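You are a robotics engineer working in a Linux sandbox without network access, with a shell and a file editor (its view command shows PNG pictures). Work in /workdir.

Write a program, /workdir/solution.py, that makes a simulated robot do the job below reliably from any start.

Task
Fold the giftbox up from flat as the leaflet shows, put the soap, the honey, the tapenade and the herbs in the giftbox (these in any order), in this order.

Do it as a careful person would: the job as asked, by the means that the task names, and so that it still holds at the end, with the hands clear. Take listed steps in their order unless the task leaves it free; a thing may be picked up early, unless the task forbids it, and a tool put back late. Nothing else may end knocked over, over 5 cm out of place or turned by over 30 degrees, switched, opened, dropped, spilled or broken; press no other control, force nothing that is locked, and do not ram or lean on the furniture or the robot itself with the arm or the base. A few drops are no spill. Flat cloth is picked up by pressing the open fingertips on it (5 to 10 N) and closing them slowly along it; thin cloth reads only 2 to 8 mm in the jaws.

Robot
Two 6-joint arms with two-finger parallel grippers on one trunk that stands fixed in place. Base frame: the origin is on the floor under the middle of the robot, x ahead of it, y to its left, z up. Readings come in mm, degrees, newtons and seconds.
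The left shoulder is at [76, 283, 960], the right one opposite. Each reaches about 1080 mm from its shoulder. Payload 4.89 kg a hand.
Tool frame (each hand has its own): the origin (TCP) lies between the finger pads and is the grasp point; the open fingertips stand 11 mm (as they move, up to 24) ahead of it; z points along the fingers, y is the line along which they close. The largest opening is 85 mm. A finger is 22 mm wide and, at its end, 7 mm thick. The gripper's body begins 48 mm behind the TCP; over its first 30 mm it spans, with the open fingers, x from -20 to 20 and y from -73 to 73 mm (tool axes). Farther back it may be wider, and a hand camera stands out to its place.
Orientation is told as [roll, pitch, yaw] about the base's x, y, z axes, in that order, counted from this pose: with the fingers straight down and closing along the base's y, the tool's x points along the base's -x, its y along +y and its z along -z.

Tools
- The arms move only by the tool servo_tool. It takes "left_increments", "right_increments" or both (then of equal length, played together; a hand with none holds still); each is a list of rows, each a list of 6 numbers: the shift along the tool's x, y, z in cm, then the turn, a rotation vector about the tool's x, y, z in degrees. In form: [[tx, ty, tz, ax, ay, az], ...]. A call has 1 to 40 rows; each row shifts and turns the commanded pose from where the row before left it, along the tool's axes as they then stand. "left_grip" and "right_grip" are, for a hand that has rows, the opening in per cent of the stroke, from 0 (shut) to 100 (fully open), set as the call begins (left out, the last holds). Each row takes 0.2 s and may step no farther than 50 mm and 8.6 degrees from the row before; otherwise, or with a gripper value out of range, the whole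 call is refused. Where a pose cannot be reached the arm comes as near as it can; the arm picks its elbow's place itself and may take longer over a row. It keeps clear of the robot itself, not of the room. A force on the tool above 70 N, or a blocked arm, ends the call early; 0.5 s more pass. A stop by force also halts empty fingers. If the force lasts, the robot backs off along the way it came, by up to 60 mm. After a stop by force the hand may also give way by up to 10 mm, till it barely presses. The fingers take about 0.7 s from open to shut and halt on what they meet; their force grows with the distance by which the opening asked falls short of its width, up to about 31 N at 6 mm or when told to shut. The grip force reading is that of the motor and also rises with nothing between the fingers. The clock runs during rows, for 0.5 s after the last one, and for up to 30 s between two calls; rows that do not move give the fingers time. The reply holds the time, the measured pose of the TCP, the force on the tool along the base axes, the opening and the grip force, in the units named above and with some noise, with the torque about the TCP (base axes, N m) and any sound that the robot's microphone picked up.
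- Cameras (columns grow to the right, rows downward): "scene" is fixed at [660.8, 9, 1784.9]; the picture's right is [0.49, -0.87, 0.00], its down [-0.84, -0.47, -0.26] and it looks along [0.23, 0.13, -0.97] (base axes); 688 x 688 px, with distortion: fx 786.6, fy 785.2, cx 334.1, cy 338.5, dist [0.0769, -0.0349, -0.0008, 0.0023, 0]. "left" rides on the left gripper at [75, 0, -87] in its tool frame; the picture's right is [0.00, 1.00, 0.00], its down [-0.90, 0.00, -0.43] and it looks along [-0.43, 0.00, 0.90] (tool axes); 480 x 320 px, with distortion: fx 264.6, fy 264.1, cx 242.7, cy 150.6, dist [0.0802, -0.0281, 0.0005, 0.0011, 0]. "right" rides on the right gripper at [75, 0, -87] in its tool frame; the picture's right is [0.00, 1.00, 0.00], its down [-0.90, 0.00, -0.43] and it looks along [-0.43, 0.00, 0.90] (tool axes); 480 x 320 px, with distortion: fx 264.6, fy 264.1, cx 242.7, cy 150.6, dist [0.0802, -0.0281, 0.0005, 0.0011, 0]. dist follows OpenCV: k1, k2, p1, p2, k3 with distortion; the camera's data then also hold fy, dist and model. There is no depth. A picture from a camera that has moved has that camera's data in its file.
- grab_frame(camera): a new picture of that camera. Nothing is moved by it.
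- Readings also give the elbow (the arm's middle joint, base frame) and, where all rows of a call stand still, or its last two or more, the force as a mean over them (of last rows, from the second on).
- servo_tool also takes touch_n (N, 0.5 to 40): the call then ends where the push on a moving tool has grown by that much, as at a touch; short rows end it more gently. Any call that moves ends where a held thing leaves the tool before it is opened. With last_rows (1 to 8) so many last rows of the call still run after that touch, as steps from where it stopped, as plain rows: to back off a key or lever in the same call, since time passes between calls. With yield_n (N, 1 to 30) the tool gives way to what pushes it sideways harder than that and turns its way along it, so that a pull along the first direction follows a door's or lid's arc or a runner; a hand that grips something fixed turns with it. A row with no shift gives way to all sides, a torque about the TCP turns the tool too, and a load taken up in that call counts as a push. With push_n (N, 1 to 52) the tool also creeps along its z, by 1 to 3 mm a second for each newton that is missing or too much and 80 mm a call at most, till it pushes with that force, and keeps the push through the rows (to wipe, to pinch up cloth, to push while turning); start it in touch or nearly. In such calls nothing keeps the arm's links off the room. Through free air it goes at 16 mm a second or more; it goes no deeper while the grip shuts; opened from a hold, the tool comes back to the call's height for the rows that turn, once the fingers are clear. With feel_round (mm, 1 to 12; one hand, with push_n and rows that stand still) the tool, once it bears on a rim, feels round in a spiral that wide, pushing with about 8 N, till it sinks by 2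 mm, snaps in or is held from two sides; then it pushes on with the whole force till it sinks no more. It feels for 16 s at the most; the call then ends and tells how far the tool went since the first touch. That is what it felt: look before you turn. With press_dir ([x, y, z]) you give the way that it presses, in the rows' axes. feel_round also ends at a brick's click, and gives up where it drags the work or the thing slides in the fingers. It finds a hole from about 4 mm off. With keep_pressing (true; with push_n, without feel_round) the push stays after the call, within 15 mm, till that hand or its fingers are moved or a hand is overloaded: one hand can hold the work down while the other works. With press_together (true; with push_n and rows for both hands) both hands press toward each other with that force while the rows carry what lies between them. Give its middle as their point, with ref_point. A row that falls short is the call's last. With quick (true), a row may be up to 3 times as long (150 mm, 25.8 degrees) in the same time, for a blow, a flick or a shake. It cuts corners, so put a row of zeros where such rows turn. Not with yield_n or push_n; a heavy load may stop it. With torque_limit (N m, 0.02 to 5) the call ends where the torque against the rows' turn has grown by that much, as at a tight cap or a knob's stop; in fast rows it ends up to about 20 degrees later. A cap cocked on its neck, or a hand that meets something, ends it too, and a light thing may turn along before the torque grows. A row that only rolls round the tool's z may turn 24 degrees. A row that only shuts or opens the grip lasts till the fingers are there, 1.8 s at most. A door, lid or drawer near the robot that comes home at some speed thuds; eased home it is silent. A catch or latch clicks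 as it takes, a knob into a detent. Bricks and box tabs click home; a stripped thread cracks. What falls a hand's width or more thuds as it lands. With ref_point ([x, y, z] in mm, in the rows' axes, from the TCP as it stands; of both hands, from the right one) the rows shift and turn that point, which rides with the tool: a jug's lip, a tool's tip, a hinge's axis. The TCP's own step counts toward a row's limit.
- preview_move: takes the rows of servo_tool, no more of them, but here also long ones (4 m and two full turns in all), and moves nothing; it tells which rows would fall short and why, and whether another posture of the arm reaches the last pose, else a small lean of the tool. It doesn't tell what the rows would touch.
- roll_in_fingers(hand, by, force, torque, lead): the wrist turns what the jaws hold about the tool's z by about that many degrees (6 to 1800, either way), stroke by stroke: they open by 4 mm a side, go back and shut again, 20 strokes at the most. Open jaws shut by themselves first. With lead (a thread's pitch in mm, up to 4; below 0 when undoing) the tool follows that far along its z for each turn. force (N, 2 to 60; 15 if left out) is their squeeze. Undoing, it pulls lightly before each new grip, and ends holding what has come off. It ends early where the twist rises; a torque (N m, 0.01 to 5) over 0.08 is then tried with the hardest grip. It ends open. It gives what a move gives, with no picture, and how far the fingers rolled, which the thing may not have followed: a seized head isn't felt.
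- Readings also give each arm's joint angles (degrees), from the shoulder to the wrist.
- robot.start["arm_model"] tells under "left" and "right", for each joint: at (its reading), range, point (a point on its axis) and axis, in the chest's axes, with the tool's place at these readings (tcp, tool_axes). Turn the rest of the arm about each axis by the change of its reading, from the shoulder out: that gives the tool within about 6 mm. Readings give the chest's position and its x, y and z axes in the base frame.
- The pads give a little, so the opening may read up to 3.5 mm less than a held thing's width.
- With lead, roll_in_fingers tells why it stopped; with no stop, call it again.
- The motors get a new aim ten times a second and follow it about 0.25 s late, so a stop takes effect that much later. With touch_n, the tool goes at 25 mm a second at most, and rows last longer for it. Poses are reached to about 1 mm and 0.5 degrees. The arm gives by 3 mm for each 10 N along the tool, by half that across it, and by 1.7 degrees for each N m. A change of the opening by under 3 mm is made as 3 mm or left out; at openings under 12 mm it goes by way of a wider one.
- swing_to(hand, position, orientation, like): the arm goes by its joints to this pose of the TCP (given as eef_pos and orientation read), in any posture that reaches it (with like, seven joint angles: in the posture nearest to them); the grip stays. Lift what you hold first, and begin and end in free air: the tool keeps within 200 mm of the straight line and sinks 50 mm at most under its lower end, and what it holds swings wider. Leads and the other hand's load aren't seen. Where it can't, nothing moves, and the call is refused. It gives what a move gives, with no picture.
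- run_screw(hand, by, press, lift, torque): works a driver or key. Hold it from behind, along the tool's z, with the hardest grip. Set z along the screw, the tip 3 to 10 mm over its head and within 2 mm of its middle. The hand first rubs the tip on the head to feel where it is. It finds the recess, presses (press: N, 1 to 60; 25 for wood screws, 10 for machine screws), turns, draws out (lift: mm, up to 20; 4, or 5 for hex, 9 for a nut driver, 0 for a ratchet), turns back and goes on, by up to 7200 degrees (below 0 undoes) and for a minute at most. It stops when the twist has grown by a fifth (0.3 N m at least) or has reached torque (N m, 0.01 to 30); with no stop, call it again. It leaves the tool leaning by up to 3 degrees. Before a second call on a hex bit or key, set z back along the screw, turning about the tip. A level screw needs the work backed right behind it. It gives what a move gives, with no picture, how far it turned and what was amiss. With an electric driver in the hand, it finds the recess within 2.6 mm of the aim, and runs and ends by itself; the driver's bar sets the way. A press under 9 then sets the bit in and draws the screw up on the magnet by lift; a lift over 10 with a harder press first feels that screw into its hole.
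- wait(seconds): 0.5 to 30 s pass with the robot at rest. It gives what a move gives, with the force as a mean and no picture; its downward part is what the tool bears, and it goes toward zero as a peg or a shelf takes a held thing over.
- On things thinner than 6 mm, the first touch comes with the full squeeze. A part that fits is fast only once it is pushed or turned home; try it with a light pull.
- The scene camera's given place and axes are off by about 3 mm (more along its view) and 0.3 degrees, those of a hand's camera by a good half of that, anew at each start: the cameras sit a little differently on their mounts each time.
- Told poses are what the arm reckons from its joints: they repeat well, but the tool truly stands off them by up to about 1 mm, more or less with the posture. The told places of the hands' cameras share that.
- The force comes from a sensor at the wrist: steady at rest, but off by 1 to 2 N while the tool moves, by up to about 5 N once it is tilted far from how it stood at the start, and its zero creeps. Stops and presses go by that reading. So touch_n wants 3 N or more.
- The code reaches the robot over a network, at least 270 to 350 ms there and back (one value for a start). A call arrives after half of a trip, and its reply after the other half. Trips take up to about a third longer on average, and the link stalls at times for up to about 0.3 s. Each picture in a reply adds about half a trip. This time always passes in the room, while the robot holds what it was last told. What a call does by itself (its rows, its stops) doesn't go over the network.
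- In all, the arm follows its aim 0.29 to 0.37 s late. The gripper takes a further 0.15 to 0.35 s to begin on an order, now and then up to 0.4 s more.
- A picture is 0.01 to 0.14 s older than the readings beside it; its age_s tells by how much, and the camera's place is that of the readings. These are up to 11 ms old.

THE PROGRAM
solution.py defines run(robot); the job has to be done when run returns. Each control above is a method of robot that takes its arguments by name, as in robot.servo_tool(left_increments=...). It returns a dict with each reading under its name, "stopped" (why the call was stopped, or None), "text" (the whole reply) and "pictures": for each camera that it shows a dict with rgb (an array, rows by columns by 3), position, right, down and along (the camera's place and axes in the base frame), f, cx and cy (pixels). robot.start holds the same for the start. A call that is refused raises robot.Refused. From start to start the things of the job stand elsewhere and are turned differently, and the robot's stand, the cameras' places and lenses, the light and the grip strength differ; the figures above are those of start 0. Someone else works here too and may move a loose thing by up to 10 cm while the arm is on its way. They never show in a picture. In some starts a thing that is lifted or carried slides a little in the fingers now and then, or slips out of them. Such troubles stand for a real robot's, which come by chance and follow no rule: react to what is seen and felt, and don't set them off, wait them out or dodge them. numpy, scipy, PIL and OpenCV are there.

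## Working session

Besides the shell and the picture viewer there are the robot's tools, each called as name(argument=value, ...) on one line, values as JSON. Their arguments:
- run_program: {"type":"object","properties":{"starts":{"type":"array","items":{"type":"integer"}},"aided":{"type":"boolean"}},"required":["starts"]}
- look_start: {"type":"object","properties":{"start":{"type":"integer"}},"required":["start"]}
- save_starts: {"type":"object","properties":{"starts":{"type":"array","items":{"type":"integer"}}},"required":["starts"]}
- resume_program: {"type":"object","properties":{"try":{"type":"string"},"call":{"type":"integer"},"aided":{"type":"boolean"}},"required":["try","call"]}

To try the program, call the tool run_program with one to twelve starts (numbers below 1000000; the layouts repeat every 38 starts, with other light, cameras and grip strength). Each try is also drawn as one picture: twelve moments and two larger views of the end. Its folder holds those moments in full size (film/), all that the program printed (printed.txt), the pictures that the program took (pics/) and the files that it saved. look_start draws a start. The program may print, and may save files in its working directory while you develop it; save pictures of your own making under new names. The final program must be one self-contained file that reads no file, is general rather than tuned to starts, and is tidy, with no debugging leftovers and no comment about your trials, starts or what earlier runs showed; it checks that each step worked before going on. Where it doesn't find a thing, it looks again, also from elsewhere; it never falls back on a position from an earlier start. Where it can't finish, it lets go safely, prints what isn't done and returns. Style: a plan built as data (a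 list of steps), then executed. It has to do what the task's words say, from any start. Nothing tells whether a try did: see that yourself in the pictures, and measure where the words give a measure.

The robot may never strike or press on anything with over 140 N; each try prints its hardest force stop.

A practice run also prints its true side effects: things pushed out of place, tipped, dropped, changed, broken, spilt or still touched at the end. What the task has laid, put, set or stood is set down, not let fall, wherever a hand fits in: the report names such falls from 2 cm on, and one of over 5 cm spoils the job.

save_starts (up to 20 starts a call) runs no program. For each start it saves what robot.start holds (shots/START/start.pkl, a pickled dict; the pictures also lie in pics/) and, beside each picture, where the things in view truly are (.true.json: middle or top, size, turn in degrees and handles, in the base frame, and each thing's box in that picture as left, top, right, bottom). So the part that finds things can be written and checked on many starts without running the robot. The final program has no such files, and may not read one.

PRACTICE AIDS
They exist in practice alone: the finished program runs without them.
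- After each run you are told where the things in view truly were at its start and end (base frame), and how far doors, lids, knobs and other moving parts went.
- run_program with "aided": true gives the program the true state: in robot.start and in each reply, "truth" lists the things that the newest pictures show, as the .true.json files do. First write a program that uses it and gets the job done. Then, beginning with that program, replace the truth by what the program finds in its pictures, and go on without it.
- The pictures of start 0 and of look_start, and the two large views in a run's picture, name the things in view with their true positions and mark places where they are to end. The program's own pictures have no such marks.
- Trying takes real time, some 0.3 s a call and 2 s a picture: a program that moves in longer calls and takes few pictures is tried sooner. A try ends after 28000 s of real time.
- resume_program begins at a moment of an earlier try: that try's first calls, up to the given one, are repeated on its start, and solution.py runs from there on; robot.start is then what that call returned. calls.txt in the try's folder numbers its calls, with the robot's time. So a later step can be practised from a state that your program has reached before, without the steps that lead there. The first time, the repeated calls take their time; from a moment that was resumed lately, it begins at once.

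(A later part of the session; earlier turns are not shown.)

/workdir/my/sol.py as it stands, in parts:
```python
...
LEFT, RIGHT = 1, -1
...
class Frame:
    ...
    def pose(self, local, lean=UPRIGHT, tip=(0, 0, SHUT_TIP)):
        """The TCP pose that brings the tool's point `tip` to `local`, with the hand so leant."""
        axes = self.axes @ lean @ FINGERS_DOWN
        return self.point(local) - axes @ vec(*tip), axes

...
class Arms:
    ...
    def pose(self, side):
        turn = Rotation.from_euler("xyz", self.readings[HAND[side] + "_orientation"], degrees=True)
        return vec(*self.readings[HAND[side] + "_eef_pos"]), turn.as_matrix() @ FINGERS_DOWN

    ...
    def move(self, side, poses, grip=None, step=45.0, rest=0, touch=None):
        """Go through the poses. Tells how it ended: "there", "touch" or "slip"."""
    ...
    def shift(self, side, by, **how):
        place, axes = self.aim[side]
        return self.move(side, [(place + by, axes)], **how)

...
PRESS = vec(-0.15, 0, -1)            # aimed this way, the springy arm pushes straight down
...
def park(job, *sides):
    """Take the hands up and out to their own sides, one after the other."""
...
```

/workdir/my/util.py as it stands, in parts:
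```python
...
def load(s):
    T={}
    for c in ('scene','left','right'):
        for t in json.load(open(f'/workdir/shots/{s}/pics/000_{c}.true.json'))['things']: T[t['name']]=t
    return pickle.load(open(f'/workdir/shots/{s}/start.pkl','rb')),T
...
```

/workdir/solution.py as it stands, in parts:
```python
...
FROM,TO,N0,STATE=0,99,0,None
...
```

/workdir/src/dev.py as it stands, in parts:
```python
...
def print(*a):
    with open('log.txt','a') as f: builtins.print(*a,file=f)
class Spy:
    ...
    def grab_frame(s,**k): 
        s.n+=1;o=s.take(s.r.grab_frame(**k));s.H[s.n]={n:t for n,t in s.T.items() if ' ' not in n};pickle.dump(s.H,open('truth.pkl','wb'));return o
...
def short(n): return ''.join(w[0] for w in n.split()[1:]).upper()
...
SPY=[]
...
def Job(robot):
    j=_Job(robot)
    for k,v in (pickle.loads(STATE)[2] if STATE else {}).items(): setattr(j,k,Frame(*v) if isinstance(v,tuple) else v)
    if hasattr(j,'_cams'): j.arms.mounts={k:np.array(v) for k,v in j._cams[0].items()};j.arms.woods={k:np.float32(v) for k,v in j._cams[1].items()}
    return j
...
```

```bash
cd /workdir/src && cat e_pack.py; ls /workdir /workdir/runs | head -120
```

```text
# ---------------------------------------------------------------- packing

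ARM_AXIS = vec(60, 420)              # the left arm swings about a vertical through this point
CARRY_HEIGHT = 72.0                  # of a good's foot over the table


@dataclass(frozen=True)
class Hold:
    """How a good sits in a hand."""
    good: Good
    source: Frame
    side: int
    height: float
    lean: np.ndarray
    width: float

    def pose(self, foot, lift=0.0):
        """The TCP pose that holds the good so far over a place."""
        return foot.pose((self.height + lift) * Z, self.lean, tip_at(self.width) - 12 * Z)


def reach_tilt(side, place):
    """How far the hand has to lean back to reach a place."""
    distance = np.linalg.norm(place[:2] - ARM_AXIS * (1, side))
    return np.interp(distance, [890, 1000, 1045, 1075], [0, 27, 45, 60])


def spot_good(job, good):
    """Look over the table, from one place after another, for a good outside the box."""
    def pictures():
        for ahead, tilt in ((300, 22), (110, 5)):
            for side in (LEFT, RIGHT) if good in (SOAP, HONEY) else (RIGHT, LEFT):
                park(job, -side)
                yield view(job, side, Frame(job.bench.point((ahead, side * 170, 0)), 0), 380, tilt)
        yield from overviews(job)

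    for picture in pictures():
        lie = search_good(picture, good, job.bench, job.box)
        if lie["match"] > 0.7:
            return lie
    return None


def watch_box(job, side):
    """Look at the box from one side, clear of the other hand. Tells whether it is where it was."""
    before = job.frame
    lean = rot(Y, -reach_tilt(side, before.origin)) @ rot(X, -side * 25)
    job.arms.move(side, [Frame(before.origin, 0).pose((-40, side * 270, 220), lean)], grip=WIDE_OPEN, rest=1)
    picture = job.arms.look(HAND[side])
    box = fit_box([picture], job.box, LOOSE)
    if edge_evidence([picture], box).mean() > 0.6 and off_by(frame_of(box), before) < 8:
        return True
    box = fit_box([picture], search_box(picture, box, 130, np.arange(-36, 37, 3), [box["z"]], 3), LOOSE)
    expect(edge_evidence([picture], box).mean() > 0.6, "the giftbox is not where it was")
    job.box = box
    return False


def take(job, good, lie):
    """Measure a good from close by, and lift it."""
    arms, side = job.arms, LEFT if lie["y"] > 0 else RIGHT
    tilt = reach_tilt(side, frame_of(lie).origin)
    park(job, -side)
    pictures = [view(job, side, Frame(frame_of(lie).origin + (0, side * aside, 25), 0), 230, tilt + more)
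                for aside, more in ((30, 3), (-50, 28))]
    lie = fit_good(pictures, good, lie)
    expect(lie["match"] > 0.75 and -6 < lie["z"] - job.box["z"] < 18, f"the {good.name} is not where it was")
    span = 90 if good.section is RING else 180
    foot = Frame(frame_of(lie).origin, (lie["yaw"] + span / 2) % span - span / 2)
    _, width, tall = np.ptp(foot.local(solids(good, lie)), axis=(0, 1))
    hold = Hold(good, foot, side, max(tall - 16, 19), rot(Y, -tilt), width)
    place, axes = hold.pose(foot)
    arms.move(side, [(place - 55 * axes[:, 2], axes)], rest=1)
    expect(matcher([arms.look(HAND[side])], good, lie)(lie) > 0.7, f"the {good.name} has moved")
    feel_to(job, side, (place, axes))
    arms.grip(side, 0)
    expect(abs(arms.opening(side) - width) < 6, f"the fingers missed the {good.name}")
    job.hold = hold
    carry(job, hold.pose(foot, job.box["z"] + CARRY_HEIGHT - lie["z"]))


def carry(job, *poses, step=30.0, touch=None):
    hold = job.hold
    end = job.arms.move(hold.side, poses, step=step, touch=touch)
    if end == "slip" or job.arms.opening(hold.side) < hold.width - 10:
        job.hold = None
        raise Trouble(f"the {hold.good.name} slipped out")
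    return end


def set_down(job, foot):
    """Lower the held good until it stands. Tells whether that is as deep as it should be."""
    hold = job.hold
    touched = carry(job, hold.pose(foot, -10), step=4, touch=4) == "touch"
    return touched and job.arms.pose(hold.side)[0][2] < hold.pose(foot, 20)[0][2]


def let_go(job):
    hold, job.hold = job.hold, None
    job.arms.grip(hold.side, hold.width + 8)
    job.arms.shift(hold.side, 90 * Z, step=20)


def put_back(job):
    source = job.hold.source
    carry(job, job.hold.pose(source, job.box["z"] + CARRY_HEIGHT - source.origin[2]))
    set_down(job, source)
    let_go(job)


def put_in(job):
    """Carry the held good to its place in the box, and set it down there."""
    hold = job.hold
    for _ in range(3):
        foot = Frame(job.frame.point((*hold.good.spot, CARD)), job.frame.yaw)
        carry(job, hold.pose(foot, CARRY_HEIGHT))
        if not watch_box(job, -hold.side):
            continue
        if set_down(job, foot):
            return let_go(job)
        carry(job, hold.pose(foot, CARRY_HEIGHT))
        put_back(job)
        raise Trouble(f"the {hold.good.name} does not go down into the giftbox")
    raise Trouble("the giftbox does not stay in its place")


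def check_inside(job, good, side):
    park(job, -side)
    survey(job, side)
    lean = reach_tilt(side, job.frame.origin + 100 * X)
    pictures = (view(job, side, job.frame, 300, lean + tilt) for tilt in (-10, 2))
    expect(any(shows_inside(picture, good, job.box) > 0.6 for picture in pictures),
           f"the {good.name} is not to be seen in the giftbox")


def pack(job, good):
    if not job.hold and (lie := spot_good(job, good)):
        take(job, good, lie)
    side = job.hold.side if job.hold else LEFT
    if job.hold:
        put_in(job)
    check_inside(job, good, side)


/workdir:
my
pics
runs
shots
solution.py
src
start0

/workdir/runs:
003_start0
004_start0
005_start0
006_start0
007_start0
008_start0
009_start19
009_start3
009_start4
010_start0
011_start0
012_start0
013_start0
014_start0
015_start0
016_start0
017_start0
018_start0
019_start0
020_start0
021_start0
022_start0
023_start0
024_start1
024_start11
024_start29
025_start1
025_start11
026_start2
027_start13
027_start16
027_start20
027_start24
027_start29
027_start33
027_start6
027_start7
028_start11
028_start13
028_start20
029_start29
030_start16
030_start22
030_start24
030_start33
030_start4
030_start5
030_start8
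030_start9
```

```bash
cd /workdir/runs && grep -n "STEP 1[123]" -A32 030_start9/log.txt | sed -n 1,90p | cut -c1-220; ls 030_start9 030_start16; cat 030_start16/printed.txt | tail -30
```

```text
175:STEP 11 roll the left end wall over and lock it call 177 t 404.2
176- .178 r [674.2 -37.5 834.7] F [0.4 0.5 0.9] w 52.5 oF 0.4 
177- .179 r [674.6 -37.8 832.3] F [-0.1 -0.2  4.4] w 44.0 oF 0.5 
178- .180 r [674.5 -34.9 827.6] F [-0.3 -0.1  4.6] w 35.5 oF 0.3 
179- .181 r [674.5 -25.  822.2] F [-0.9 -0.2  4.5] w 25.9 oF 0.4 
180- .182 r [674.9 -23.9 818.8] F [-1.1 -0.5 15.1] w 24.4 oF 0.3 
181- .183 l [678.6 192.2 998.5] F [0.3 0.2 0.3] w 84.7 oF 15.0 
182-  PIN q0.43 [677.5  56.  764.6] -0.5 w-1=72 w+1=73 o+1=45 o-1=41 ERR [ 1.5  3.  -0.4] 0.5
183-  TROUBLE Trouble('the giftbox has moved')
184-Trouble when trying to roll the left end wall over and lock it: the giftbox has moved.
185- .185 l [580.1 399.3 999.8] F [0.6 0.1 0.4] w 84.7 oF 14.8 
186- .186 r [675.1 -22.6 821. ] F [-0.8  1.   4.1] w 45.9 oF 0.6 
187-Trouble when trying to roll the left end wall over and lock it: the right hand fell short of its aim.
188- .187 r [675.  -22.8 821. ] F [-0.4  0.4  4.8] w 58.1 oF 0.6 
189- .188 r [ 580.1 -301.9  991.8] F [ 0.4  1.8 -0.1] w 55.1 oF 0.3 
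190-Trouble when trying to roll the left end wall over and lock it: the right hand fell short of its aim.
191- .189 r [ 580.1 -301.7  991.8] F [0.1 2.  0. ] w 65.1 oF 0.6 
192- .190 l [ 600.3  -21.8 1026.7] F [0.3 0.9 0.8] w 84.7 oF -0.5 
193- .192 l [ 694.6  126.9 1036.5] F [ 0.1 -0.2 -0.1] w 84.7 oF 0.0 
194-  SURVEYl q0.97 [675.8  53.5 764.6] -0.9 w-1=77 w+1=75 o+1=42 o-1=42 ERR [-0.2  1.5 -0.4] 0.1 BW=76 FW=76 LBE=89 LFE=83 LOW=41 RBE=85 RFE=81 ROW=41
195:STEP 11 roll the left end wall over and lock it call 193 t 445.6
196- .194 l [578.9 400.1 999.9] F [ 0.1 -0.2  0.9] w 84.7 oF 0.8 
197- .195 r [672.6 -37.9 833.4] F [-0.1  1.   1.5] w 52.2 oF 0.7 
198- .196 r [673.2 -38.  830.9] F [-0.6  0.3  4.7] w 44.0 oF 0.8 
199- .197 r [673.4 -34.9 826.6] F [-0.2 -0.8  4.4] w 34.8 oF 0.6 
200- .198 r [673.4 -25.5 822.1] F [-0.1 -0.3  4.4] w 24.8 oF 0.8 
201- .199 r [673.5 -24.1 815.5] F [-1.1  1.4 11.6] w 25.5 oF 0.8 
202- .200 l [677.2 192.1 998.8] F [0.3 0.2 0.3] w 84.7 oF 11.5 
203-  PIN q0.63 [680.8  53.8 764.6] 1.1 w-1=77 w+1=75 o+1=42 o-1=42 ERR [ 4.8  0.8 -0.4] 2.1
204- .202 l [677.1 245.2 806. ] F [ 0.3 -0.5  1.2] w 30.3 oF 10.9 
205- .203 l [675.5 167.  866.6] F [0.1 0.9 0.9] w 30.0 oF 10.9 
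206- .204 l [675.1 133.4 832.8] F [0.8 1.3 2.7] w 30.0 oF 11.2 
207- .205 l [675.1 132.7 821.8] F [0.1 0.5 3.2] w 27.4 oF 10.9 
208- .206 l [675.2 137.7 801.3] F [-1.  -1.8  3. ] w 21.5 oF 10.7 
209- .207 l [675.5 136.2 798.6] F [-2.1 -7.5 12.1] w 18.9 oF 10.5 
210- .208 l [675.7 137.6 798.7] F [-2.7 -7.8 10.9] w 17.0 oF 10.6 
211- .209 l [676.  142.9 798.7] F [-2.2  1.8 10.3] w 6.3 oF 10.7 
212- .210 l [675.6 143.  798.9] F [-0.2  0.1  0.3] w 80.3 oF 10.8 
213- .211 l [ 579.7  400.7 1000.1] F [ 0.  -0.3  0.2] w 80.3 oF 10.7 
214- .212 r [672.9 -24.8 941.2] F [ 0.1  0.3 -0.6] w 23.3 oF 0.6 
215- .213 r [ 600.   129.2 1025.3] F [-1.2  0.1  0. ] w 84.7 oF 0.4 
216- .215 r [ 695.   -20.8 1035.6] F [0.6 0.3 0.4] w 84.7 oF 0.4 
217-  SURVEYr q0.99 [673.8  55.9 764.6] -0.4 w-1=88 w+1=88 o+1=90 o-1=40 ERR [-2.2  1.9 -0.4] 0.6 BW=84 FW=91 LBE=89 LFE=88 LOW=40 RBE=90 RFE=90 RIW=97 ROW=89 RWT=82
218:STEP 12 roll the right end wall over and lock it call 216 t 500.5
219- .217 r [ 579.2 -300.3  999.6] F [-0.5  1.3 -0.1] w 84.7 oF 0.2 
220- .218 l [671.6  90.3 850.2] F [0.7 0.  0.8] w 0.0 oF 0.5 
221- .219 l [672.   91.1 797.6] F [ 0.7 -0.3  1.2] w 0.0 oF 0.4 
222- .220 l [672.1  91.2 792.5] F [0.5 0.  1.4] w 0.0 oF 0.2 touch
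223- .221 l [671.6  91.3 791.9] F [ 0.6 -0.7 19.7] w 0.0 oF 0.4 
224- .222 r [670.4 -83.9 998.4] F [-0.3  0.2  0.6] w 84.7 oF 19.4 
225-  PIN q0.85 [675.1  56.2 764.6] -1.0 w-1=88 w+1=88 o+1=90 o-1=40 ERR [-0.9  2.2 -0.4] 0.0
226- .224 r [ 669.5 -136.5  806.4] F [-1.   1.1 -0.2] w 30.0 oF 19.5 
227- .225 r [670.2 -58.2 865.9] F [0.1 0.  1.2] w 29.6 oF 19.8 
228- .226 r [670.  -24.8 831.8] F [ 0.3 -1.4  2.3] w 29.6 oF 19.7 
229- .227 r [669.6 -23.3 819.9] F [0.1 2.2 1.7] w 27.4 oF 19.6 
230- .228 r [670.3 -28.5 801.1] F [-0.2  3.6  6.2] w 19.6 oF 19.3 
231- .229 r [670.5 -27.8 798.7] F [-1.9  6.1 14.2] w 19.6 oF 19.0 
232- .230 r [670.6 -29.4 798.7] F [-1.3  7.  13.4] w 17.0 oF 18.9 
233- .231 r [670.4 -34.  798.1] F [-1.7  1.5 10.5] w 6.7 oF 18.8 
234-  TEXT 231 ['heard: click, click']
235- .232 r [670.  -34.5 798.5] F [-0.1  0.5  0.9] w 80.3 oF 19.7 
236- .233 r [ 578.7 -301.5  999.5] F [-0.2  1.2  0.1] w 80.3 oF 19.9 
237- .234 l [670.6  91.5 914.1] F [0.5 0.2 0.6] w 0.0 oF 0.7 
238- .235 l [ 597.3  -18.4 1028.3] F [-0.1  0.5  0.4] w 85.1 oF 0.5 
239- .237 l [ 692.9  130.9 1037.2] F [-0.3 -0.7  0.2] w 85.1 oF 0.8 
240-  SURVEYl q0.97 [675.3  55.  764.6] -1.2 w-1=88 w+1=88 o+1=90 o-1=90 ERR [ 0.3  1.  -0.4] -0.2 BW=86 FW=87 LBE=90 LFE=90 LIW=91 LOW=89 LWT=88 RBE=90 RFE=90 RIW=96 ROW=89 RWT=84
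241:STEP 13 slide the giftbox back from the edge call 238 t 555.1
242- .239 l [ 579.5  401.  1000.6] F [0.  0.3 0.1] w 85.1 oF 0.2 
243- .240 r [607.3  55.  844.2] F [-0.8  0.2  1.6] w 44.4 oF 0.4 
244- .241 r [609.7  54.5 802.2] F [0.1 0.6 0.3] w 44.4 oF 0.3 
245- .242 r [609.8  54.5 802.4] F [0.2 0.8 0.6] w 1.9 oF 0.5 
246- .243 r [674.7  49.7 802.2] F [-0.9  0.6  1.1] w 1.9 oF 0.5 
247- .244 r [674.7  49.7 802.2] F [-0.8  0.7  0.5] w 44.0 oF 0.5 
248- .245 r [674.6  49.4 912.5] F [-0.9  0.7  0.2] w 44.0 oF 0.5 
249- .246 r [ 622.3  123.6 1013.5] F [-1.8  0.   0.1] w 85.1 oF 0.3 
250- .248 r [ 715.8  -26.  1035.8] F [-0.4  0.8  0.1] w 85.1 oF 0.4 
251-  SURVEYr q0.98 [734.8  50.3 764.6] -0.7 w-1=88 w+1=88 o+1=90 o-1=90 ERR [-1.2  1.3 -0.4] 0.3 BW=90 FW=87 LBE=90 LFE=90 LIW=91 LOW=89 LWT=88 RBE=90 RFE=90 RIW=95 ROW=89 RWT=84
252-STEP 14 put the soap in the giftbox call 249 t 585.5
253- .250 r [ 577.4 -299.9  999.8] F [-0.8  1.3  0.2] w 85.1 oF 0.7 
254- .251 l [ 866.6  212.9 1021.5] F [-0.5  0.5  0.4] w 85.1 oF 0.3 
255-  FIT1 soap [990.  161.2 771.3] yaw 16 tip 0 m 0.98 ERR [ 1.   0.2 -1.7] 18.0 0
256-  FIT1 soap [1064.3  579.4  771.3] yaw -8 tip 0 m 0.61 ERR [ 75.3 418.4  -1.7] 18.0 0
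257-  FIT1 soap [1153.5  450.4  771.3] yaw 82 tip 0 m 0.77 ERR [164.5 289.4  -1.7] 18.0 0
258- .253 l [960.3 188.5 932. ] F [-0.4  0.5  0.6] w 85.1 oF 0.7 
259- .255 l [905.3 110.3 906.9] F [0.1 0.9 1.3] w 85.1 oF 0.5 
260-  FIT2 soap [988.6 162.7 772.3] yaw 17 tip 0 m 0.98 ERR [-0.4  1.7 -0.7] 18.0 0
261- .257 l [968.3 155.6 847.3] F [-0.2  1.   0.4] w 85.1 oF 0.9 
262- .259 l [985.1 160.5 795.2] F [-0.1  0.2  0.6] w 85.1 oF 1.1 
263- .260 l [985.  160.3 795.7] F [-0.2  1.   0.8] w 65.1 oF 0.5 
264- .261 l [985.2 160.4 859.7] F [ 0.4  0.6 -0.5] w 65.1 oF 1.3 
030_start16:
calls.txt
film
film.png
log.txt
pics
printed.txt
solution.py
state0.pkl
state110.pkl
state129.pkl
state145.pkl
state162.pkl
state185.pkl
state208.pkl
state219.pkl
state244.pkl
state268.pkl
state293.pkl
state33.pkl
state41.pkl
state50.pkl
state66.pkl
state76.pkl
state9.pkl
state92.pkl
truth.pkl

030_start9:
calls.txt
film
film.png
log.txt
pics
printed.txt
solution.py
state0.pkl
state106.pkl
state125.pkl
state141.pkl
state160.pkl
state177.pkl
state193.pkl
state216.pkl
state238.pkl
state249.pkl
state274.pkl
state29.pkl
state298.pkl
state323.pkl
state37.pkl
state46.pkl
state62.pkl
state72.pkl
state88.pkl
state9.pkl
truth.pkl
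```

```bash
cd /workdir; ls my | head -100; ls runs/030_start9/pics | head -120 | tr '\n' ' '; python3 - <<'E'
import json,glob
f=sorted(glob.glob('/workdir/shots/0/pics/*scene*.true.json'))
print(f)
for t in (lambda j: j.get('things',j) if isinstance(j,dict) else j)(json.load(open(f[0]))): print(t)
E
```

```text
all.jpg
arm.py
avg.npy
avg.png
e1.py
e2.py
e3.py
e4.py
e5.py
e6.py
e7.py
g1.py
g2.py
g3.py
g4.py
g5.py
g6.py
g7.py
g8.py
g9.py
l.sh
last.sh
leaf.png
lib.py
log.sh
m1.py
m2.py
mont.py
mont0.jpg
mont1.jpg
mont2.jpg
mont3.jpg
s.py
sol.py
t.py
util.py
v.jpg
vis0.py
000_left.json 000_left.png 000_right.json 000_right.png 000_scene.json 000_scene.png 003_left.json 003_left.png 006_left.json 006_left.png 008_left.json 008_left.png 010_left.json 010_left.png 021_left.json 021_left.png 023_left.json 023_left.png 034_left.json 034_left.png 036_left.json 036_left.png 039_left.json 039_left.png 041_left.json 041_left.png 044_left.json 044_left.png 046_left.json 046_left.png 050_right.json 050_right.png 053_right.json 053_right.png 055_right.json 055_right.png 058_right.json 058_right.png 067_right.json 067_right.png 077_right.json 077_right.png 079_right.json 079_right.png 090_right.json 090_right.png 092_right.json 092_right.png 101_right.json 101_right.png 110_right.json 110_right.png 112_right.json 112_right.png 119_left.json 119_left.png 131_right.json 131_right.png 133_right.json 133_right.png 142_right.json 142_right.png 153_left.json 153_left.png 155_left.json 155_left.png 162_right.json 162_right.png 172_left.json 172_left.png 174_left.json 174_left.png 182_left.json 182_left.png 193_left.json 193_left.png 195_left.json 195_left.png 203_left.json 203_left.png 212_right.json 212_right.png 214_right.json 214_right.png 222_left.json 222_left.png 230_left.json 230_left.png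 232_left.json 232_left.png 241_left.json 241_left.png 255_right.json 255_right.png 257_right.json 257_right.png 265_right.json 265_right.png 279_left.json 279_left.png 281_left.json 281_left.png 291_right.json 291_right.png 293_right.json 293_right.png 296_left.json 296_left.png 298_left.json 298_left.png 300_left.json 300_left.png 302_left.json 302_left.png 309_right.json 309_right.png 315_left.json 315_left.png 317_left.json 317_left.png ['/workdir/shots/0/pics/000_scene.true.json']
{'name': 'giftbox', 'centre': [806.0, 87.0, 766.0], 'size': [181.0, 122.0, 2.0], 'yaw': -96.0, 'tilt': 0, 'foot_top_z': [765.0, 767.0], 'box': [251, 343, 420, 501]}
{'name': 'soap', 'centre': [1000.0, 225.0, 786.0], 'size': [65.0, 40.0, 26.0], 'yaw': -74.0, 'tilt': 0, 'foot_top_z': [773.0, 799.0], 'box': [290, 223, 343, 264]}
{'name': 'giftbox inside', 'top': [810.0, 87.0, 767.0], 'size': [142.0, 96.0], 'yaw': -96.0}
{'name': 'honey', 'centre': [997.0, 335.0, 796.0], 'size': [44.0, 44.0, 46.0], 'yaw': -89.0, 'tilt': 0, 'foot_top_z': [773.0, 819.0], 'box': [227, 183, 263, 226]}
{'name': 'tapenade', 'centre': [986.0, -142.0, 796.0], 'size': [44.0, 44.0, 46.0], 'yaw': -91.0, 'tilt': 0, 'foot_top_z': [773.0, 819.0], 'box': [541, 361, 586, 402]}
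{'name': 'herbs', 'centre': [988.0, -32.0, 798.0], 'size': [39.0, 39.0, 50.0], 'yaw': -91.0, 'tilt': 0, 'foot_top_z': [773.0, 823.0], 'box': [468, 319, 505, 357]}
{'name': 'giftbox left front ear', 'centre': [737.0, 210.0, 766.0], 'handles': [[743.0, 232.0, 766.0]], 'moves': 'turns', 'axis': [0.99, -0.11, 0.0], 'pivot': [732.0, 184.0, 766.0], 'now': 0.0, 'shut_open': [90.0, 0.0], 'box': [205, 396, 251, 445]}
{'name': 'giftbox left inner wall', 'centre': [823.0, 248.0, 766.0], 'handles': [[824.0, 261.0, 766.0]], 'moves': 'turns', 'axis': [0.99, -0.11, 0.0], 'pivot': [821.0, 226.0, 766.0], 'now': 0.0, 'shut_open': [90.0, 0.0], 'box': [197, 308, 276, 394]}
{'name': 'giftbox left wall top', 'centre': [820.0, 224.0, 766.0], 'moves': 'turns', 'axis': [0.99, -0.11, 0.0], 'pivot': [820.0, 221.0, 766.0], 'now': 0.0, 'shut_open': [90.0, 0.0], 'box': [222, 324, 278, 396]}
{'name': 'giftbox left outer wall', 'centre': [818.0, 200.0, 766.0], 'moves': 'turns', 'axis': [0.99, -0.11, 0.0], 'pivot': [816.0, 178.0, 766.0], 'now': 0.0, 'shut_open': [90.0, 0.0], 'box': [223, 324, 306, 417]}
{'name': 'giftbox right front ear', 'centre': [713.0, -18.0, 766.0], 'handles': [[714.0, -41.0, 766.0]], 'moves': 'turns', 'axis': [-0.99, 0.11, 0.0], 'pivot': [714.0, 8.0, 766.0], 'now': 0.0, 'shut_open': [90.0, 0.0], 'box': [346, 501, 400, 544]}
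{'name': 'giftbox front wall', 'centre': [723.0, 96.0, 766.0], 'moves': 'turns', 'axis': [0.11, 0.99, 0.0], 'pivot': [745.0, 94.0, 766.0], 'now': 0.0, 'shut_open': [90.0, 0.0], 'box': [231, 418, 364, 529]}
{'name': 'giftbox right inner wall', 'centre': [789.0, -73.0, 766.0], 'handles': [[788.0, -87.0, 766.0]], 'moves': 'turns', 'axis': [-0.99, 0.11, 0.0], 'pivot': [791.0, -51.0, 766.0], 'now': 0.0, 'shut_open': [90.0, 0.0], 'box': [399, 445, 479, 541]}
{'name': 'giftbox right wall top', 'centre': [792.0, -49.0, 766.0], 'moves': 'turns', 'axis': [-0.99, 0.11, 0.0], 'pivot': [792.0, -47.0, 766.0], 'now': 0.0, 'shut_open': [90.0, 0.0], 'box': [396, 443, 451, 522]}
{'name': 'giftbox left back ear', 'centre': [899.0, 193.0, 766.0], 'handles': [[898.0, 216.0, 766.0]], 'moves': 'turns', 'axis': [0.99, -0.11, 0.0], 'pivot': [898.0, 166.0, 766.0], 'now': 0.0, 'shut_open': [90.0, 0.0], 'box': [276, 304, 326, 343]}
{'name': 'giftbox right outer wall', 'centre': [794.0, -25.0, 766.0], 'moves': 'turns', 'axis': [-0.99, 0.11, 0.0], 'pivot': [796.0, -3.0, 766.0], 'now': 0.0, 'shut_open': [90.0, 0.0], 'box': [366, 421, 450, 522]}
```

View /workdir/start0/pics/000_scene.png

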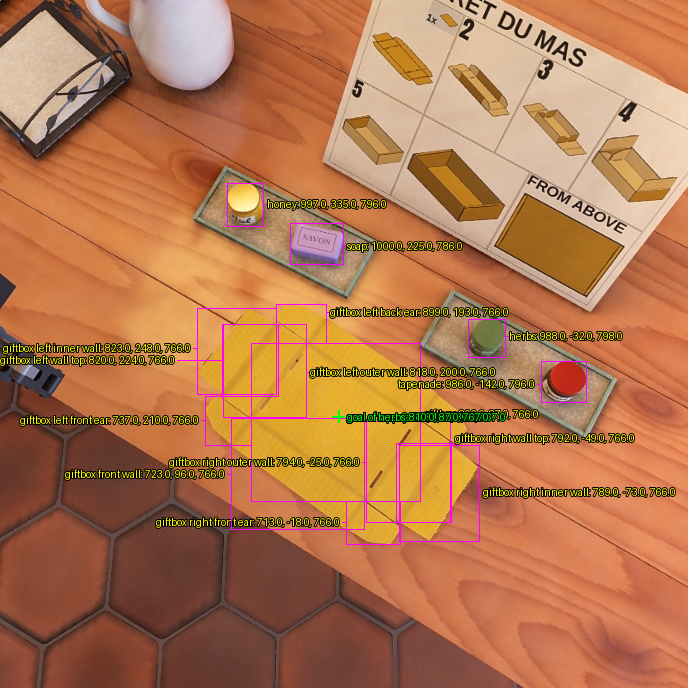

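```bash
cd /workdir/src && cat > build.py <<'E'
import sys,glob,pickle,os
# build.py final | dev [try call [to]]   (EXP=file appends an experiment)
src=''.join(open(f).read() for f in sorted(glob.glob('/workdir/src/?_*.py')))
if sys.argv[1]=='dev':
    st,fr,n=None,0,0;to=int(sys.argv[4]) if len(sys.argv)>4 else 99
    if len(sys.argv)>3 and sys.argv[2]!='-':
        st=open('/workdir/runs/%s/state%s.pkl'%(sys.argv[2],sys.argv[3]),'rb').read();fr,n,_=pickle.loads(st)
    src+='\nFROM,TO,N0,STATE=%d,%d,%d,%r\n'%(fr,to,n,st)+open('/workdir/src/dev.py').read()
    if os.environ.get('EXP'): src+=open(os.environ['EXP']).read()
open('/workdir/solution.py','w').write(src)
compile(src,'solution.py','exec')
open('/workdir/my/sol.py','w').write(''.join(open(f).read() for f in sorted(glob.glob('/workdir/src/?_*.py'))))
E
cat > /workdir/my/x1.py <<'E'

def angles(job):
    s=job.arms.robot;o=s.grab_frame(camera='scene')
    extra=[l for l in o['text'].splitlines() if 'heard' in l]
    print('   ANG',' '.join('%s=%.1f'%(short(n),t['now']) for n,t in sorted(s.T.items()) if 'now' in t and n in s.fresh and 'ear' not in n),extra);s.fresh=set()
def run(robot):
    SPY.append(Spy(robot));job=Job(SPY[0]);a=job.arms
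    try:
        park(job,LEFT,RIGHT);angles(job)
        for end in (LEFT,RIGHT):
            f=job.frame
            a.move(end,[f.pose((0,end*88,h)) for h in (110,55)],grip=0)
            a.shift(end,-20*Z,step=2,touch=4)
            for i in range(5):
                a.shift(end,3*PRESS,rest=2)
            park(job,end);angles(job)
    except Exception: print(traceback.format_exc())
E
grep -n "STEP 1[23]" /workdir/runs/030_start16/log.txt; sed -n 205,212p /workdir/runs/030_start16/calls.txt | cut -c1-150; EXP=/workdir/my/x1.py python3 build.py dev 030_start16 208
```

```text
178:STEP 12 roll the right end wall over and lock it call 185 t 424.1
201:STEP 13 slide the giftbox back from the edge call 208 t 477.8
205 475.4 s servo_tool
206 475.7 s grab_frame
207 477.8 s servo_tool
208 478.2 s grab_frame
209 481.7 s servo_tool
210 485.5 s servo_tool
211 488.4 s servo_tool
212 491.4 s servo_tool
```

resume_program(try="030_start16", call=208, aided=true)

```text
start 16: the program ran to its end; ended at 516 s after 20 calls; force stops 0; side effects: none; picture: runs/031_start16/film.png
truly, at the start (base frame, mm): giftbox middle [761.0, 229.0, 766.0], turned 97.0 degrees; soap middle [984.0, 270.0, 786.0], turned -75.0 degrees; giftbox inside top [757.0, 228.0, 767.0], turned 97.0 degrees; honey middle [984.0, 380.0, 796.0], turned -90.0 degrees; tapenade middle [986.0, -92.0, 796.0], turned -91.0 degrees; herbs middle [988.0, 18.0, 798.0], turned -91.0 degrees; giftbox left back ear middle [694.0, 105.0, 766.0], turned to 0.0 degrees (shut 90.0, open 0.0); giftbox right back ear middle [666.0, 333.0, 766.0], turned to 0.0 degrees (shut 90.0, open 0.0); giftbox left inner wall middle [780.0, 69.0, 766.0], turned to 0.0 degrees (shut 90.0, open 0.0);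 giftbox left wall top middle [777.0, 93.0, 766.0], turned to 0.0 degrees (shut 90.0, open 0.0); giftbox back wall middle [678.0, 219.0, 766.0], turned to 0.0 degrees (shut 90.0, open 0.0); giftbox left outer wall middle [774.0, 117.0, 766.0], turned to 0.0 degrees (shut 90.0, open 0.0); giftbox right outer wall middle [747.0, 341.0, 766.0], turned to 0.0 degrees (shut 90.0, open 0.0); giftbox right wall top middle [744.0, 365.0, 766.0], turned to 0.0 degrees (shut 90.0, open 0.0); giftbox right inner wall middle [742.0, 389.0, 766.0], turned to 0.0 degrees (shut 90.0, open 0.0); giftbox left front ear middle [856.0, 125.0, 766.0], turned to 0.0 degrees (shut 90.0, open 0.0)
truly, at the end (base frame, mm): giftbox middle [673.0, 52.0, 766.0], turned -91.0 degrees; soap middle [984.0, 270.0, 786.0], turned -75.0 degrees; giftbox inside top [677.0, 52.0, 767.0], turned -91.0 degrees; honey middle [984.0, 380.0, 796.0], turned -90.0 degrees; tapenade middle [986.0, -92.0, 796.0], turned -91.0 degrees; herbs middle [988.0, 18.0, 798.0], turned -91.0 degrees; giftbox left wall top middle [674.0, 141.0, 810.0], turned to 93.8 degrees (shut 90.0, open 0.0); giftbox right wall top middle [671.0, -37.0, 810.0], turned to 95.1 degrees (shut 90.0, open 0.0); giftbox right front ear middle [637.0, -36.0, 787.0], turned to 89.5 degrees (shut 90.0, open 0.0); giftbox left outer wall middle [674.0, 143.0, 788.0], turned to 89.4 degrees (shut 90.0, open 0.0); giftbox right outer wall middle [671.0, -39.0, 788.0], turned to 89.4 degrees (shut 90.0, open 0.0); giftbox left inner wall middle [674.0, 138.0, 788.0], turned to 86.8 degrees (shut 90.0, open 0.0); giftbox right inner wall middle [671.0, -34.0, 788.0], turned to 85.2 degrees (shut 90.0, open 0.0); giftbox right back ear middle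 [706.0, -37.0, 787.0], turned to 89.5 degrees (shut 90.0, open 0.0); giftbox front wall middle [612.0, 53.0, 788.0], turned to 89.4 degrees (shut 90.0, open 0.0); giftbox back wall middle [734.0, 51.0, 788.0], turned to 89.4 degrees (shut 90.0, open 0.0)
truly, parts that move: giftbox left back ear turns from 90 (shut) to 0 (open) degrees: 0 at the start, -6.8 to 154.6 on the way, 89.5 at the end; giftbox right back ear turns from 90 (shut) to 0 (open) degrees: 0 at the start, -6.8 to 151.1 on the way, 89.5 at the end; giftbox left inner wall turns from 90 (shut) to 0 (open) degrees: 0 at the start, 0 to 105.8 on the way, 86.8 at the end; giftbox left wall top turns from 90 (shut) to 0 (open) degrees: 0 at the start, 0 to 104.5 on the way, 93.8 at the end; giftbox back wall turns from 90 (shut) to 0 (open) degrees: 0 at the start, 0 to 141 on the way, 89.4 at the end; giftbox left outer wall turns from 90 (shut) to 0 (open) degrees: 0 at the start, 0 to 90.6 on the way, 89.4 at the end; giftbox right outer wall turns from 90 (shut) to 0 (open) degrees: 0 at the start, 0 to 90.9 on the way, 89.4 at the end; giftbox right wall top turns from 90 (shut) to 0 (open) degrees: 0 at the start, 0 to 100.7 on the way, 95.1 at the end
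```

```bash
cd /workdir/runs; cat 031_start16/log.txt | cut -c1-200; sed -n 200p 030_start16/log.txt
```

```text
 .209 l [ 580.   400.3 1000.9] F [ 0.4  0.1 -0.8] w 85.1 oF 0.1 
   ANG BW=85.5 FW=85.3 LIW=94.2 LOW=89.3 LWT=84.9 RIW=96.7 ROW=89.4 RWT=82.3 []
 .211 l [674.  140.7 843.9] F [0.6 0.2 0. ] w 0.0 oF 0.6 
 .212 l [674.  141.1 835.4] F [0.6 0.4 0.8] w 0.0 oF 0.3 touch
  TEXT 212 ['heard: click, click']
 .213 l [673.9 141.1 835.2] F [-1.1  1.   5.6] w 0.0 oF 0.8 
 .214 l [674.  140.7 835. ] F [-2.2  0.5 12.3] w 0.0 oF 0.6 
 .215 l [673.9 140.6 834.9] F [-1.5  0.5 18.3] w 0.0 oF 0.4 
 .216 l [674.  139.8 834.6] F [-2.7  0.1 22.7] w 0.0 oF 0.5 
 .217 l [673.9 139.8 834.5] F [-1.9 -0.1 28.5] w 0.0 oF 0.3 
 .218 l [ 579.9  399.9 1001.1] F [ 0.6  0.3 -0.9] w 0.0 oF -0.5 
   ANG BW=86.6 FW=86.6 LIW=86.8 LOW=89.4 LWT=93.8 RIW=95.6 ROW=89.4 RWT=83.4 []
 .220 r [671.4 -35.6 844.3] F [-1.   1.   0.5] w 0.0 oF -0.7 
 .221 r [671.4 -35.1 834.1] F [-0.2  0.5  0.8] w 0.0 oF -0.6 touch
  TEXT 221 ['heard: click, click']
 .222 r [671.3 -35.5 834. ] F [0.3 1.2 5.1] w 0.0 oF -0.5 
 .223 r [671.3 -35.3 833.8] F [-0.6  1.2 11.7] w 0.0 oF -0.5 
 .224 r [671.2 -34.8 833.6] F [ 0.   0.8 17.1] w 0.0 oF -0.4 
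 .225 r [671.2 -34.9 833.4] F [ 0.6  1.  22.9] w 0.0 oF -0.6 
 .226 r [671.2 -34.6 833.2] F [-0.4  1.2 27. ] w 0.0 oF -0.9 
 .227 r [ 579.9 -300.  1000. ] F [-0.3  0.5  0. ] w 0.0 oF -0.9 
   ANG BW=89.4 FW=89.4 LIW=86.8 LOW=89.4 LWT=93.8 RIW=85.2 ROW=89.4 RWT=95.1 []
  SURVEYl q0.97 [672.8  52.3 765.1] -1.1 w-1=88 w+1=88 o+1=90 o-1=90 ERR [-2.2 -0.7  0.1] -0.1 BW=86 FW=85 LBE=90 LFE=90 LIW=94 LOW=89 LWT=85 RBE=90 RFE=90 RIW=97 ROW=89 RWT=82
```

```bash
cd /workdir/runs; grep -n "STEP 10" -A22 030_start9/log.txt | sed -n 1,24p | cut -c1-200; echo; grep -n "STEP 12" -A24 029_start29/log.txt | sed -n 1,26p | cut -c1-200; echo; grep -n "STEP 11" -A30 030_start24/log.txt | sed -n 1,26p | cut -c1-220
```

```text
136:STEP 10 raise the left end wall call 141 t 313.8
137- .142 l [ 579.   400.2 1000.6] F [ 0.4 -0.3  0.6] w 85.1 oF 0.2 
138- .143 r [672.9  21.1 850. ] F [-0.8  0.   0.1] w 0.0 oF 0.3 
139- .144 r [672.8  20.5 796.9] F [-1.6  0.7  0.8] w 0.0 oF 0.2 
140- .145 r [673.   20.8 792.5] F [-1.1  0.7  0.7] w 0.0 oF 0.2 touch
141- .146 r [673.   20.5 792. ] F [-2.9 -0.5 17.6] w 0.0 oF 0.0 
142- .147 l [679.2 192.8 999.5] F [0.1 0.2 0.8] w 85.1 oF 17.4 
143-  PIN q0.92 [677.4  52.7 764.6] -1.0 w-1=72 w+1=72 o-1=42 ERR [ 0.4 -0.3 -0.4] 0.0
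144- .149 l [582.5 227.8 754.3] F [0.1 1.2 2.1] w 0.0 oF 17.6 
145- .150 l [608.  226.8 754.9] F [0.  1.9 1.6] w 0.0 oF 17.6 
146- .151 l [612.8 163.7 834.2] F [0.1 2.8 1.2] w 0.0 oF 17.3 
147- .152 l [575.5 218.3 899.5] F [0.1 1.5 1.3] w 0.0 oF 16.9 
148- .153 l [ 580.   399.8 1000.9] F [0.6 0.  0.2] w 0.0 oF 17.5 
149- .154 r [671.4  19.9 913.6] F [-1.3  0.6 -0.3] w 0.0 oF 0.5 
150- .155 r [ 597.6  127.8 1029. ] F [-0.6  0.5 -0.6] w 84.7 oF 0.6 
151-  SURVEYr q0.92 [677.7  53.4 764.6] -0.9 w-1=72 w+1=72 o+1=41 o-1=42 ERR [ 0.7  0.4 -0.4] 0.1 BW=71 FW=72 LBE=89 LFE=82 LOW=41 RBE=85 RFE=81 ROW=40
152-  TROUBLE Trouble('the right hand fell short of its aim')
153-Trouble when trying to raise the left end wall: the right hand fell short of its aim.
154- .156 r [ 580.3 -300.   998.8] F [-0.1  0.9  0.6] w 84.7 oF 0.4 
155- .157 l [ 602.1  -22.6 1027.7] F [0.2 0.5 0.7] w 85.1 oF 0.7 
156- .159 l [ 697.4  127.8 1037.2] F [ 0.2 -0.2 -0.2] w 85.1 oF 1.0 
157-  SURVEYl q0.98 [677.1  53.3 764.6] -1.0 w-1=72 w+1=72 o+1=40 o-1=42 ERR [ 0.1  0.3 -0.4] 0.0 BW=71 FW=72 LBE=89 LFE=82 LOW=41 RBE=85 RFE=81 ROW=40
158:STEP 10 raise the left end wall call 160 t 362.2
159- .161 l [ 580.   400.3 1000.3] F [ 0.4 -0.1  0. ] w 85.1 oF 0.6 

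193:STEP 12 roll the right end wall over and lock it call 196 t 465.1
194- .197 r [ 577.  -298.9  999.6] F [-0.1 -0.1  0.7] w 85.3 oF -0.3 
195- .198 l [649.   65.2 849.3] F [0.3 0.  1.5] w 0.0 oF 0.4 
196- .199 l [649.2  66.3 796.9] F [0.1 0.1 1.7] w 0.0 oF 0.3 
197- .200 l [649.2  66.1 792.3] F [ 0.4 -0.3  2.6] w 0.0 oF 0.4 touch
198- .201 l [649.   66.3 791.8] F [ 0.2  0.8 20.5] w 0.0 oF 0.7 
199- .202 r [ 682.5 -102.3  998.2] F [ 0.1 -0.6  0.9] w 85.3 oF 21.3 
200-  PIN q0.99 [657.8  31.7 764.1] 12.2 w-1=88 w+1=88 o+1=90 o-1=42 ERR [-4.2  1.7 -0.9] 0.2
201-  TROUBLE Trouble('the right hand fell short of its aim')
202-Trouble when trying to roll the right end wall over and lock it: the right hand fell short of its aim.
203- .203 r [ 579.6 -299.8 1000.7] F [ 0.  -0.2  0.9] w 85.3 oF 21.5 
204- .204 l [ 578.3  400.9 1000.8] F [ 0.2 -0.7  0. ] w 0.0 oF 0.5 
205- .205 l [ 581.3  -41.8 1027. ] F [ 0.1 -0.5  0. ] w 85.3 oF 0.6 
206- .207 l [ 675.3  108.3 1037.7] F [ 0.  -0.7  0.1] w 85.3 oF 0.7 
207-  SURVEYl q0.99 [658.4  32.8 764.1] 12.0 w-1=88 w+1=88 o+1=90 o-1=41 ERR [-2.6  2.8 -0.9] -0.0 BW=89 FW=84 LBE=90 LFE=90 LIW=97 LOW=89 LWT=82 RBE=86 RFE=90 ROW=41
208:STEP 12 roll the right end wall over and lock it call 208 t 495.6
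209- .209 l [649.9  68.1 850.1] F [0.3 0.4 1.5] w 0.0 oF 0.4 
210- .210 l [649.8  68.5 797.4] F [ 0.7 -0.2  1.7] w 0.0 oF 0.5 
211- .211 l [650.2  68.9 792.5] F [0.3 0.  2. ] w 0.0 oF 0.1 touch
212- .212 l [650.   69.1 791.7] F [ 3.1 -1.  19.6] w 0.0 oF 0.6 
213- .213 r [ 687.8 -103.5  998.2] F [0.2 0.  1. ] w 85.3 oF 19.7 
214-  PIN q0.87 [658.6  32.7 764.1] 11.9 w-1=88 w+1=88 o+1=90 o-1=41 ERR [-2.4  2.7 -0.9] -0.1
215- .215 r [ 696.7 -155.6  806.2] F [-1.4  0.4  0.4] w 29.6 oF 19.9 
216- .216 r [681.3 -78.4 867.1] F [ 0.1 -0.3  0.9] w 29.6 oF 19.6 
217- .217 r [673.9 -45.5 833. ] F [0.3 0.  2. ] w 29.6 oF 19.6 
218- .218 r [674.1 -44.6 821.6] F [0.2 0.1 2.5] w 29.9 oF 19.8 

162:STEP 11 roll the left end wall over and lock it call 168 t 388.0
163- .169 r [617.7 -42.7 835.5] F [0.2 0.5 1.3] w 52.4 oF -0.7 
164- .170 r [618.  -42.8 832.3] F [ 1.2 -0.5  4.1] w 44.0 oF -0.9 
165- .171 r [618.  -39.7 828.1] F [ 0.7 -0.6  4.8] w 34.3 oF -1.2 
166- .172 r [617.8 -30.2 822.1] F [ 1.3 -0.2  2.9] w 25.7 oF -1.1 
167- .173 r [618.6 -29.2 817.8] F [ 1.2 -0.4 12.6] w 24.0 oF -0.8 
168- .174 l [626.1 189.6 997.3] F [ 0.2  0.  -0.2] w 84.8 oF 11.4 
169-  PIN q0.56 [627.2  49.6 765.1] -0.1 w-1=75 w+1=74 o+1=39 o-1=41 ERR [6.2 0.6 0.1] 2.9
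170- .176 l [626.  243.3 805. ] F [0.2 0.7 1.5] w 29.9 oF 8.1 
171- .177 l [624.2 164.6 866. ] F [ 0.2  0.8 -0.6] w 29.9 oF 8.3 
172- .178 l [623.4 130.1 833.5] F [ 0.2 -0.5  5.1] w 31.6 oF 7.9 
173- .179 l [623.2 127.5 826.1] F [-1.8 -4.4 12.2] w 30.8 oF 7.4 
174- .180 l [623.5 128.7 826.6] F [-1.8  2.9  6.4] w 23.1 oF 2.4 stopped in row 2 (left hand): the held thing left the tool
175- .181 l [624.6 128.7 818.5] F [-0.2 -1.1  1.3] w 21.6 oF 2.0 stopped in row 4 (left hand): the held thing left the tool
176- .182 l [625.6 133.3 807.9] F [ 0.1 -1.2 -1.3] w 19.6 oF 3.0 stopped in row 6 (left hand): the held thing left the tool
177- .183 l [625.6 135.3 795.4] F [ 0.5 -1.4  0. ] w 18.4 oF 2.5 
178- .184 l [625.3 137.4 795.3] F [ 1.   1.1 -0.9] w 12.8 oF 2.9 
179- .185 l [625.  138.6 796.1] F [-1.3  0.3 -1.7] w 7.7 oF 3.1 
180- .186 l [626.  138.2 796.7] F [ 0.8  0.1 -0.9] w 80.4 oF 1.9 
181- .187 l [ 580.1  399.5 1000.9] F [ 0.5 -0.3 -1.2] w 80.4 oF 2.0 
182- .188 r [618.7 -29.3 945.3] F [ 1.4 -0.2 -0.3] w 22.8 oF -1.0 
183- .189 r [ 549.9  124.8 1027.7] F [ 0.1 -1.1  0.2] w 85.2 oF -1.0 
184- .191 r [ 644.1  -25.5 1037.1] F [1.1 1.1 0.6] w 85.2 oF -0.6 
185-  SURVEYr q0.97 [617.1  52.9 765.1] -6.3 w-1=74 w+1=78 o+1=49 o-1=40 ERR [0.1 1.9 0.1] -0.3 BW=76 FW=75 LBE=81 LFE=85 LIW=73 LOW=52 LWT=25 RBE=80 RFE=91 ROW=40
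186-  TROUBLE Trouble('the end wall sprang open again')
187-Trouble when trying to roll the left end wall over and lock it: the end wall sprang open again.
```

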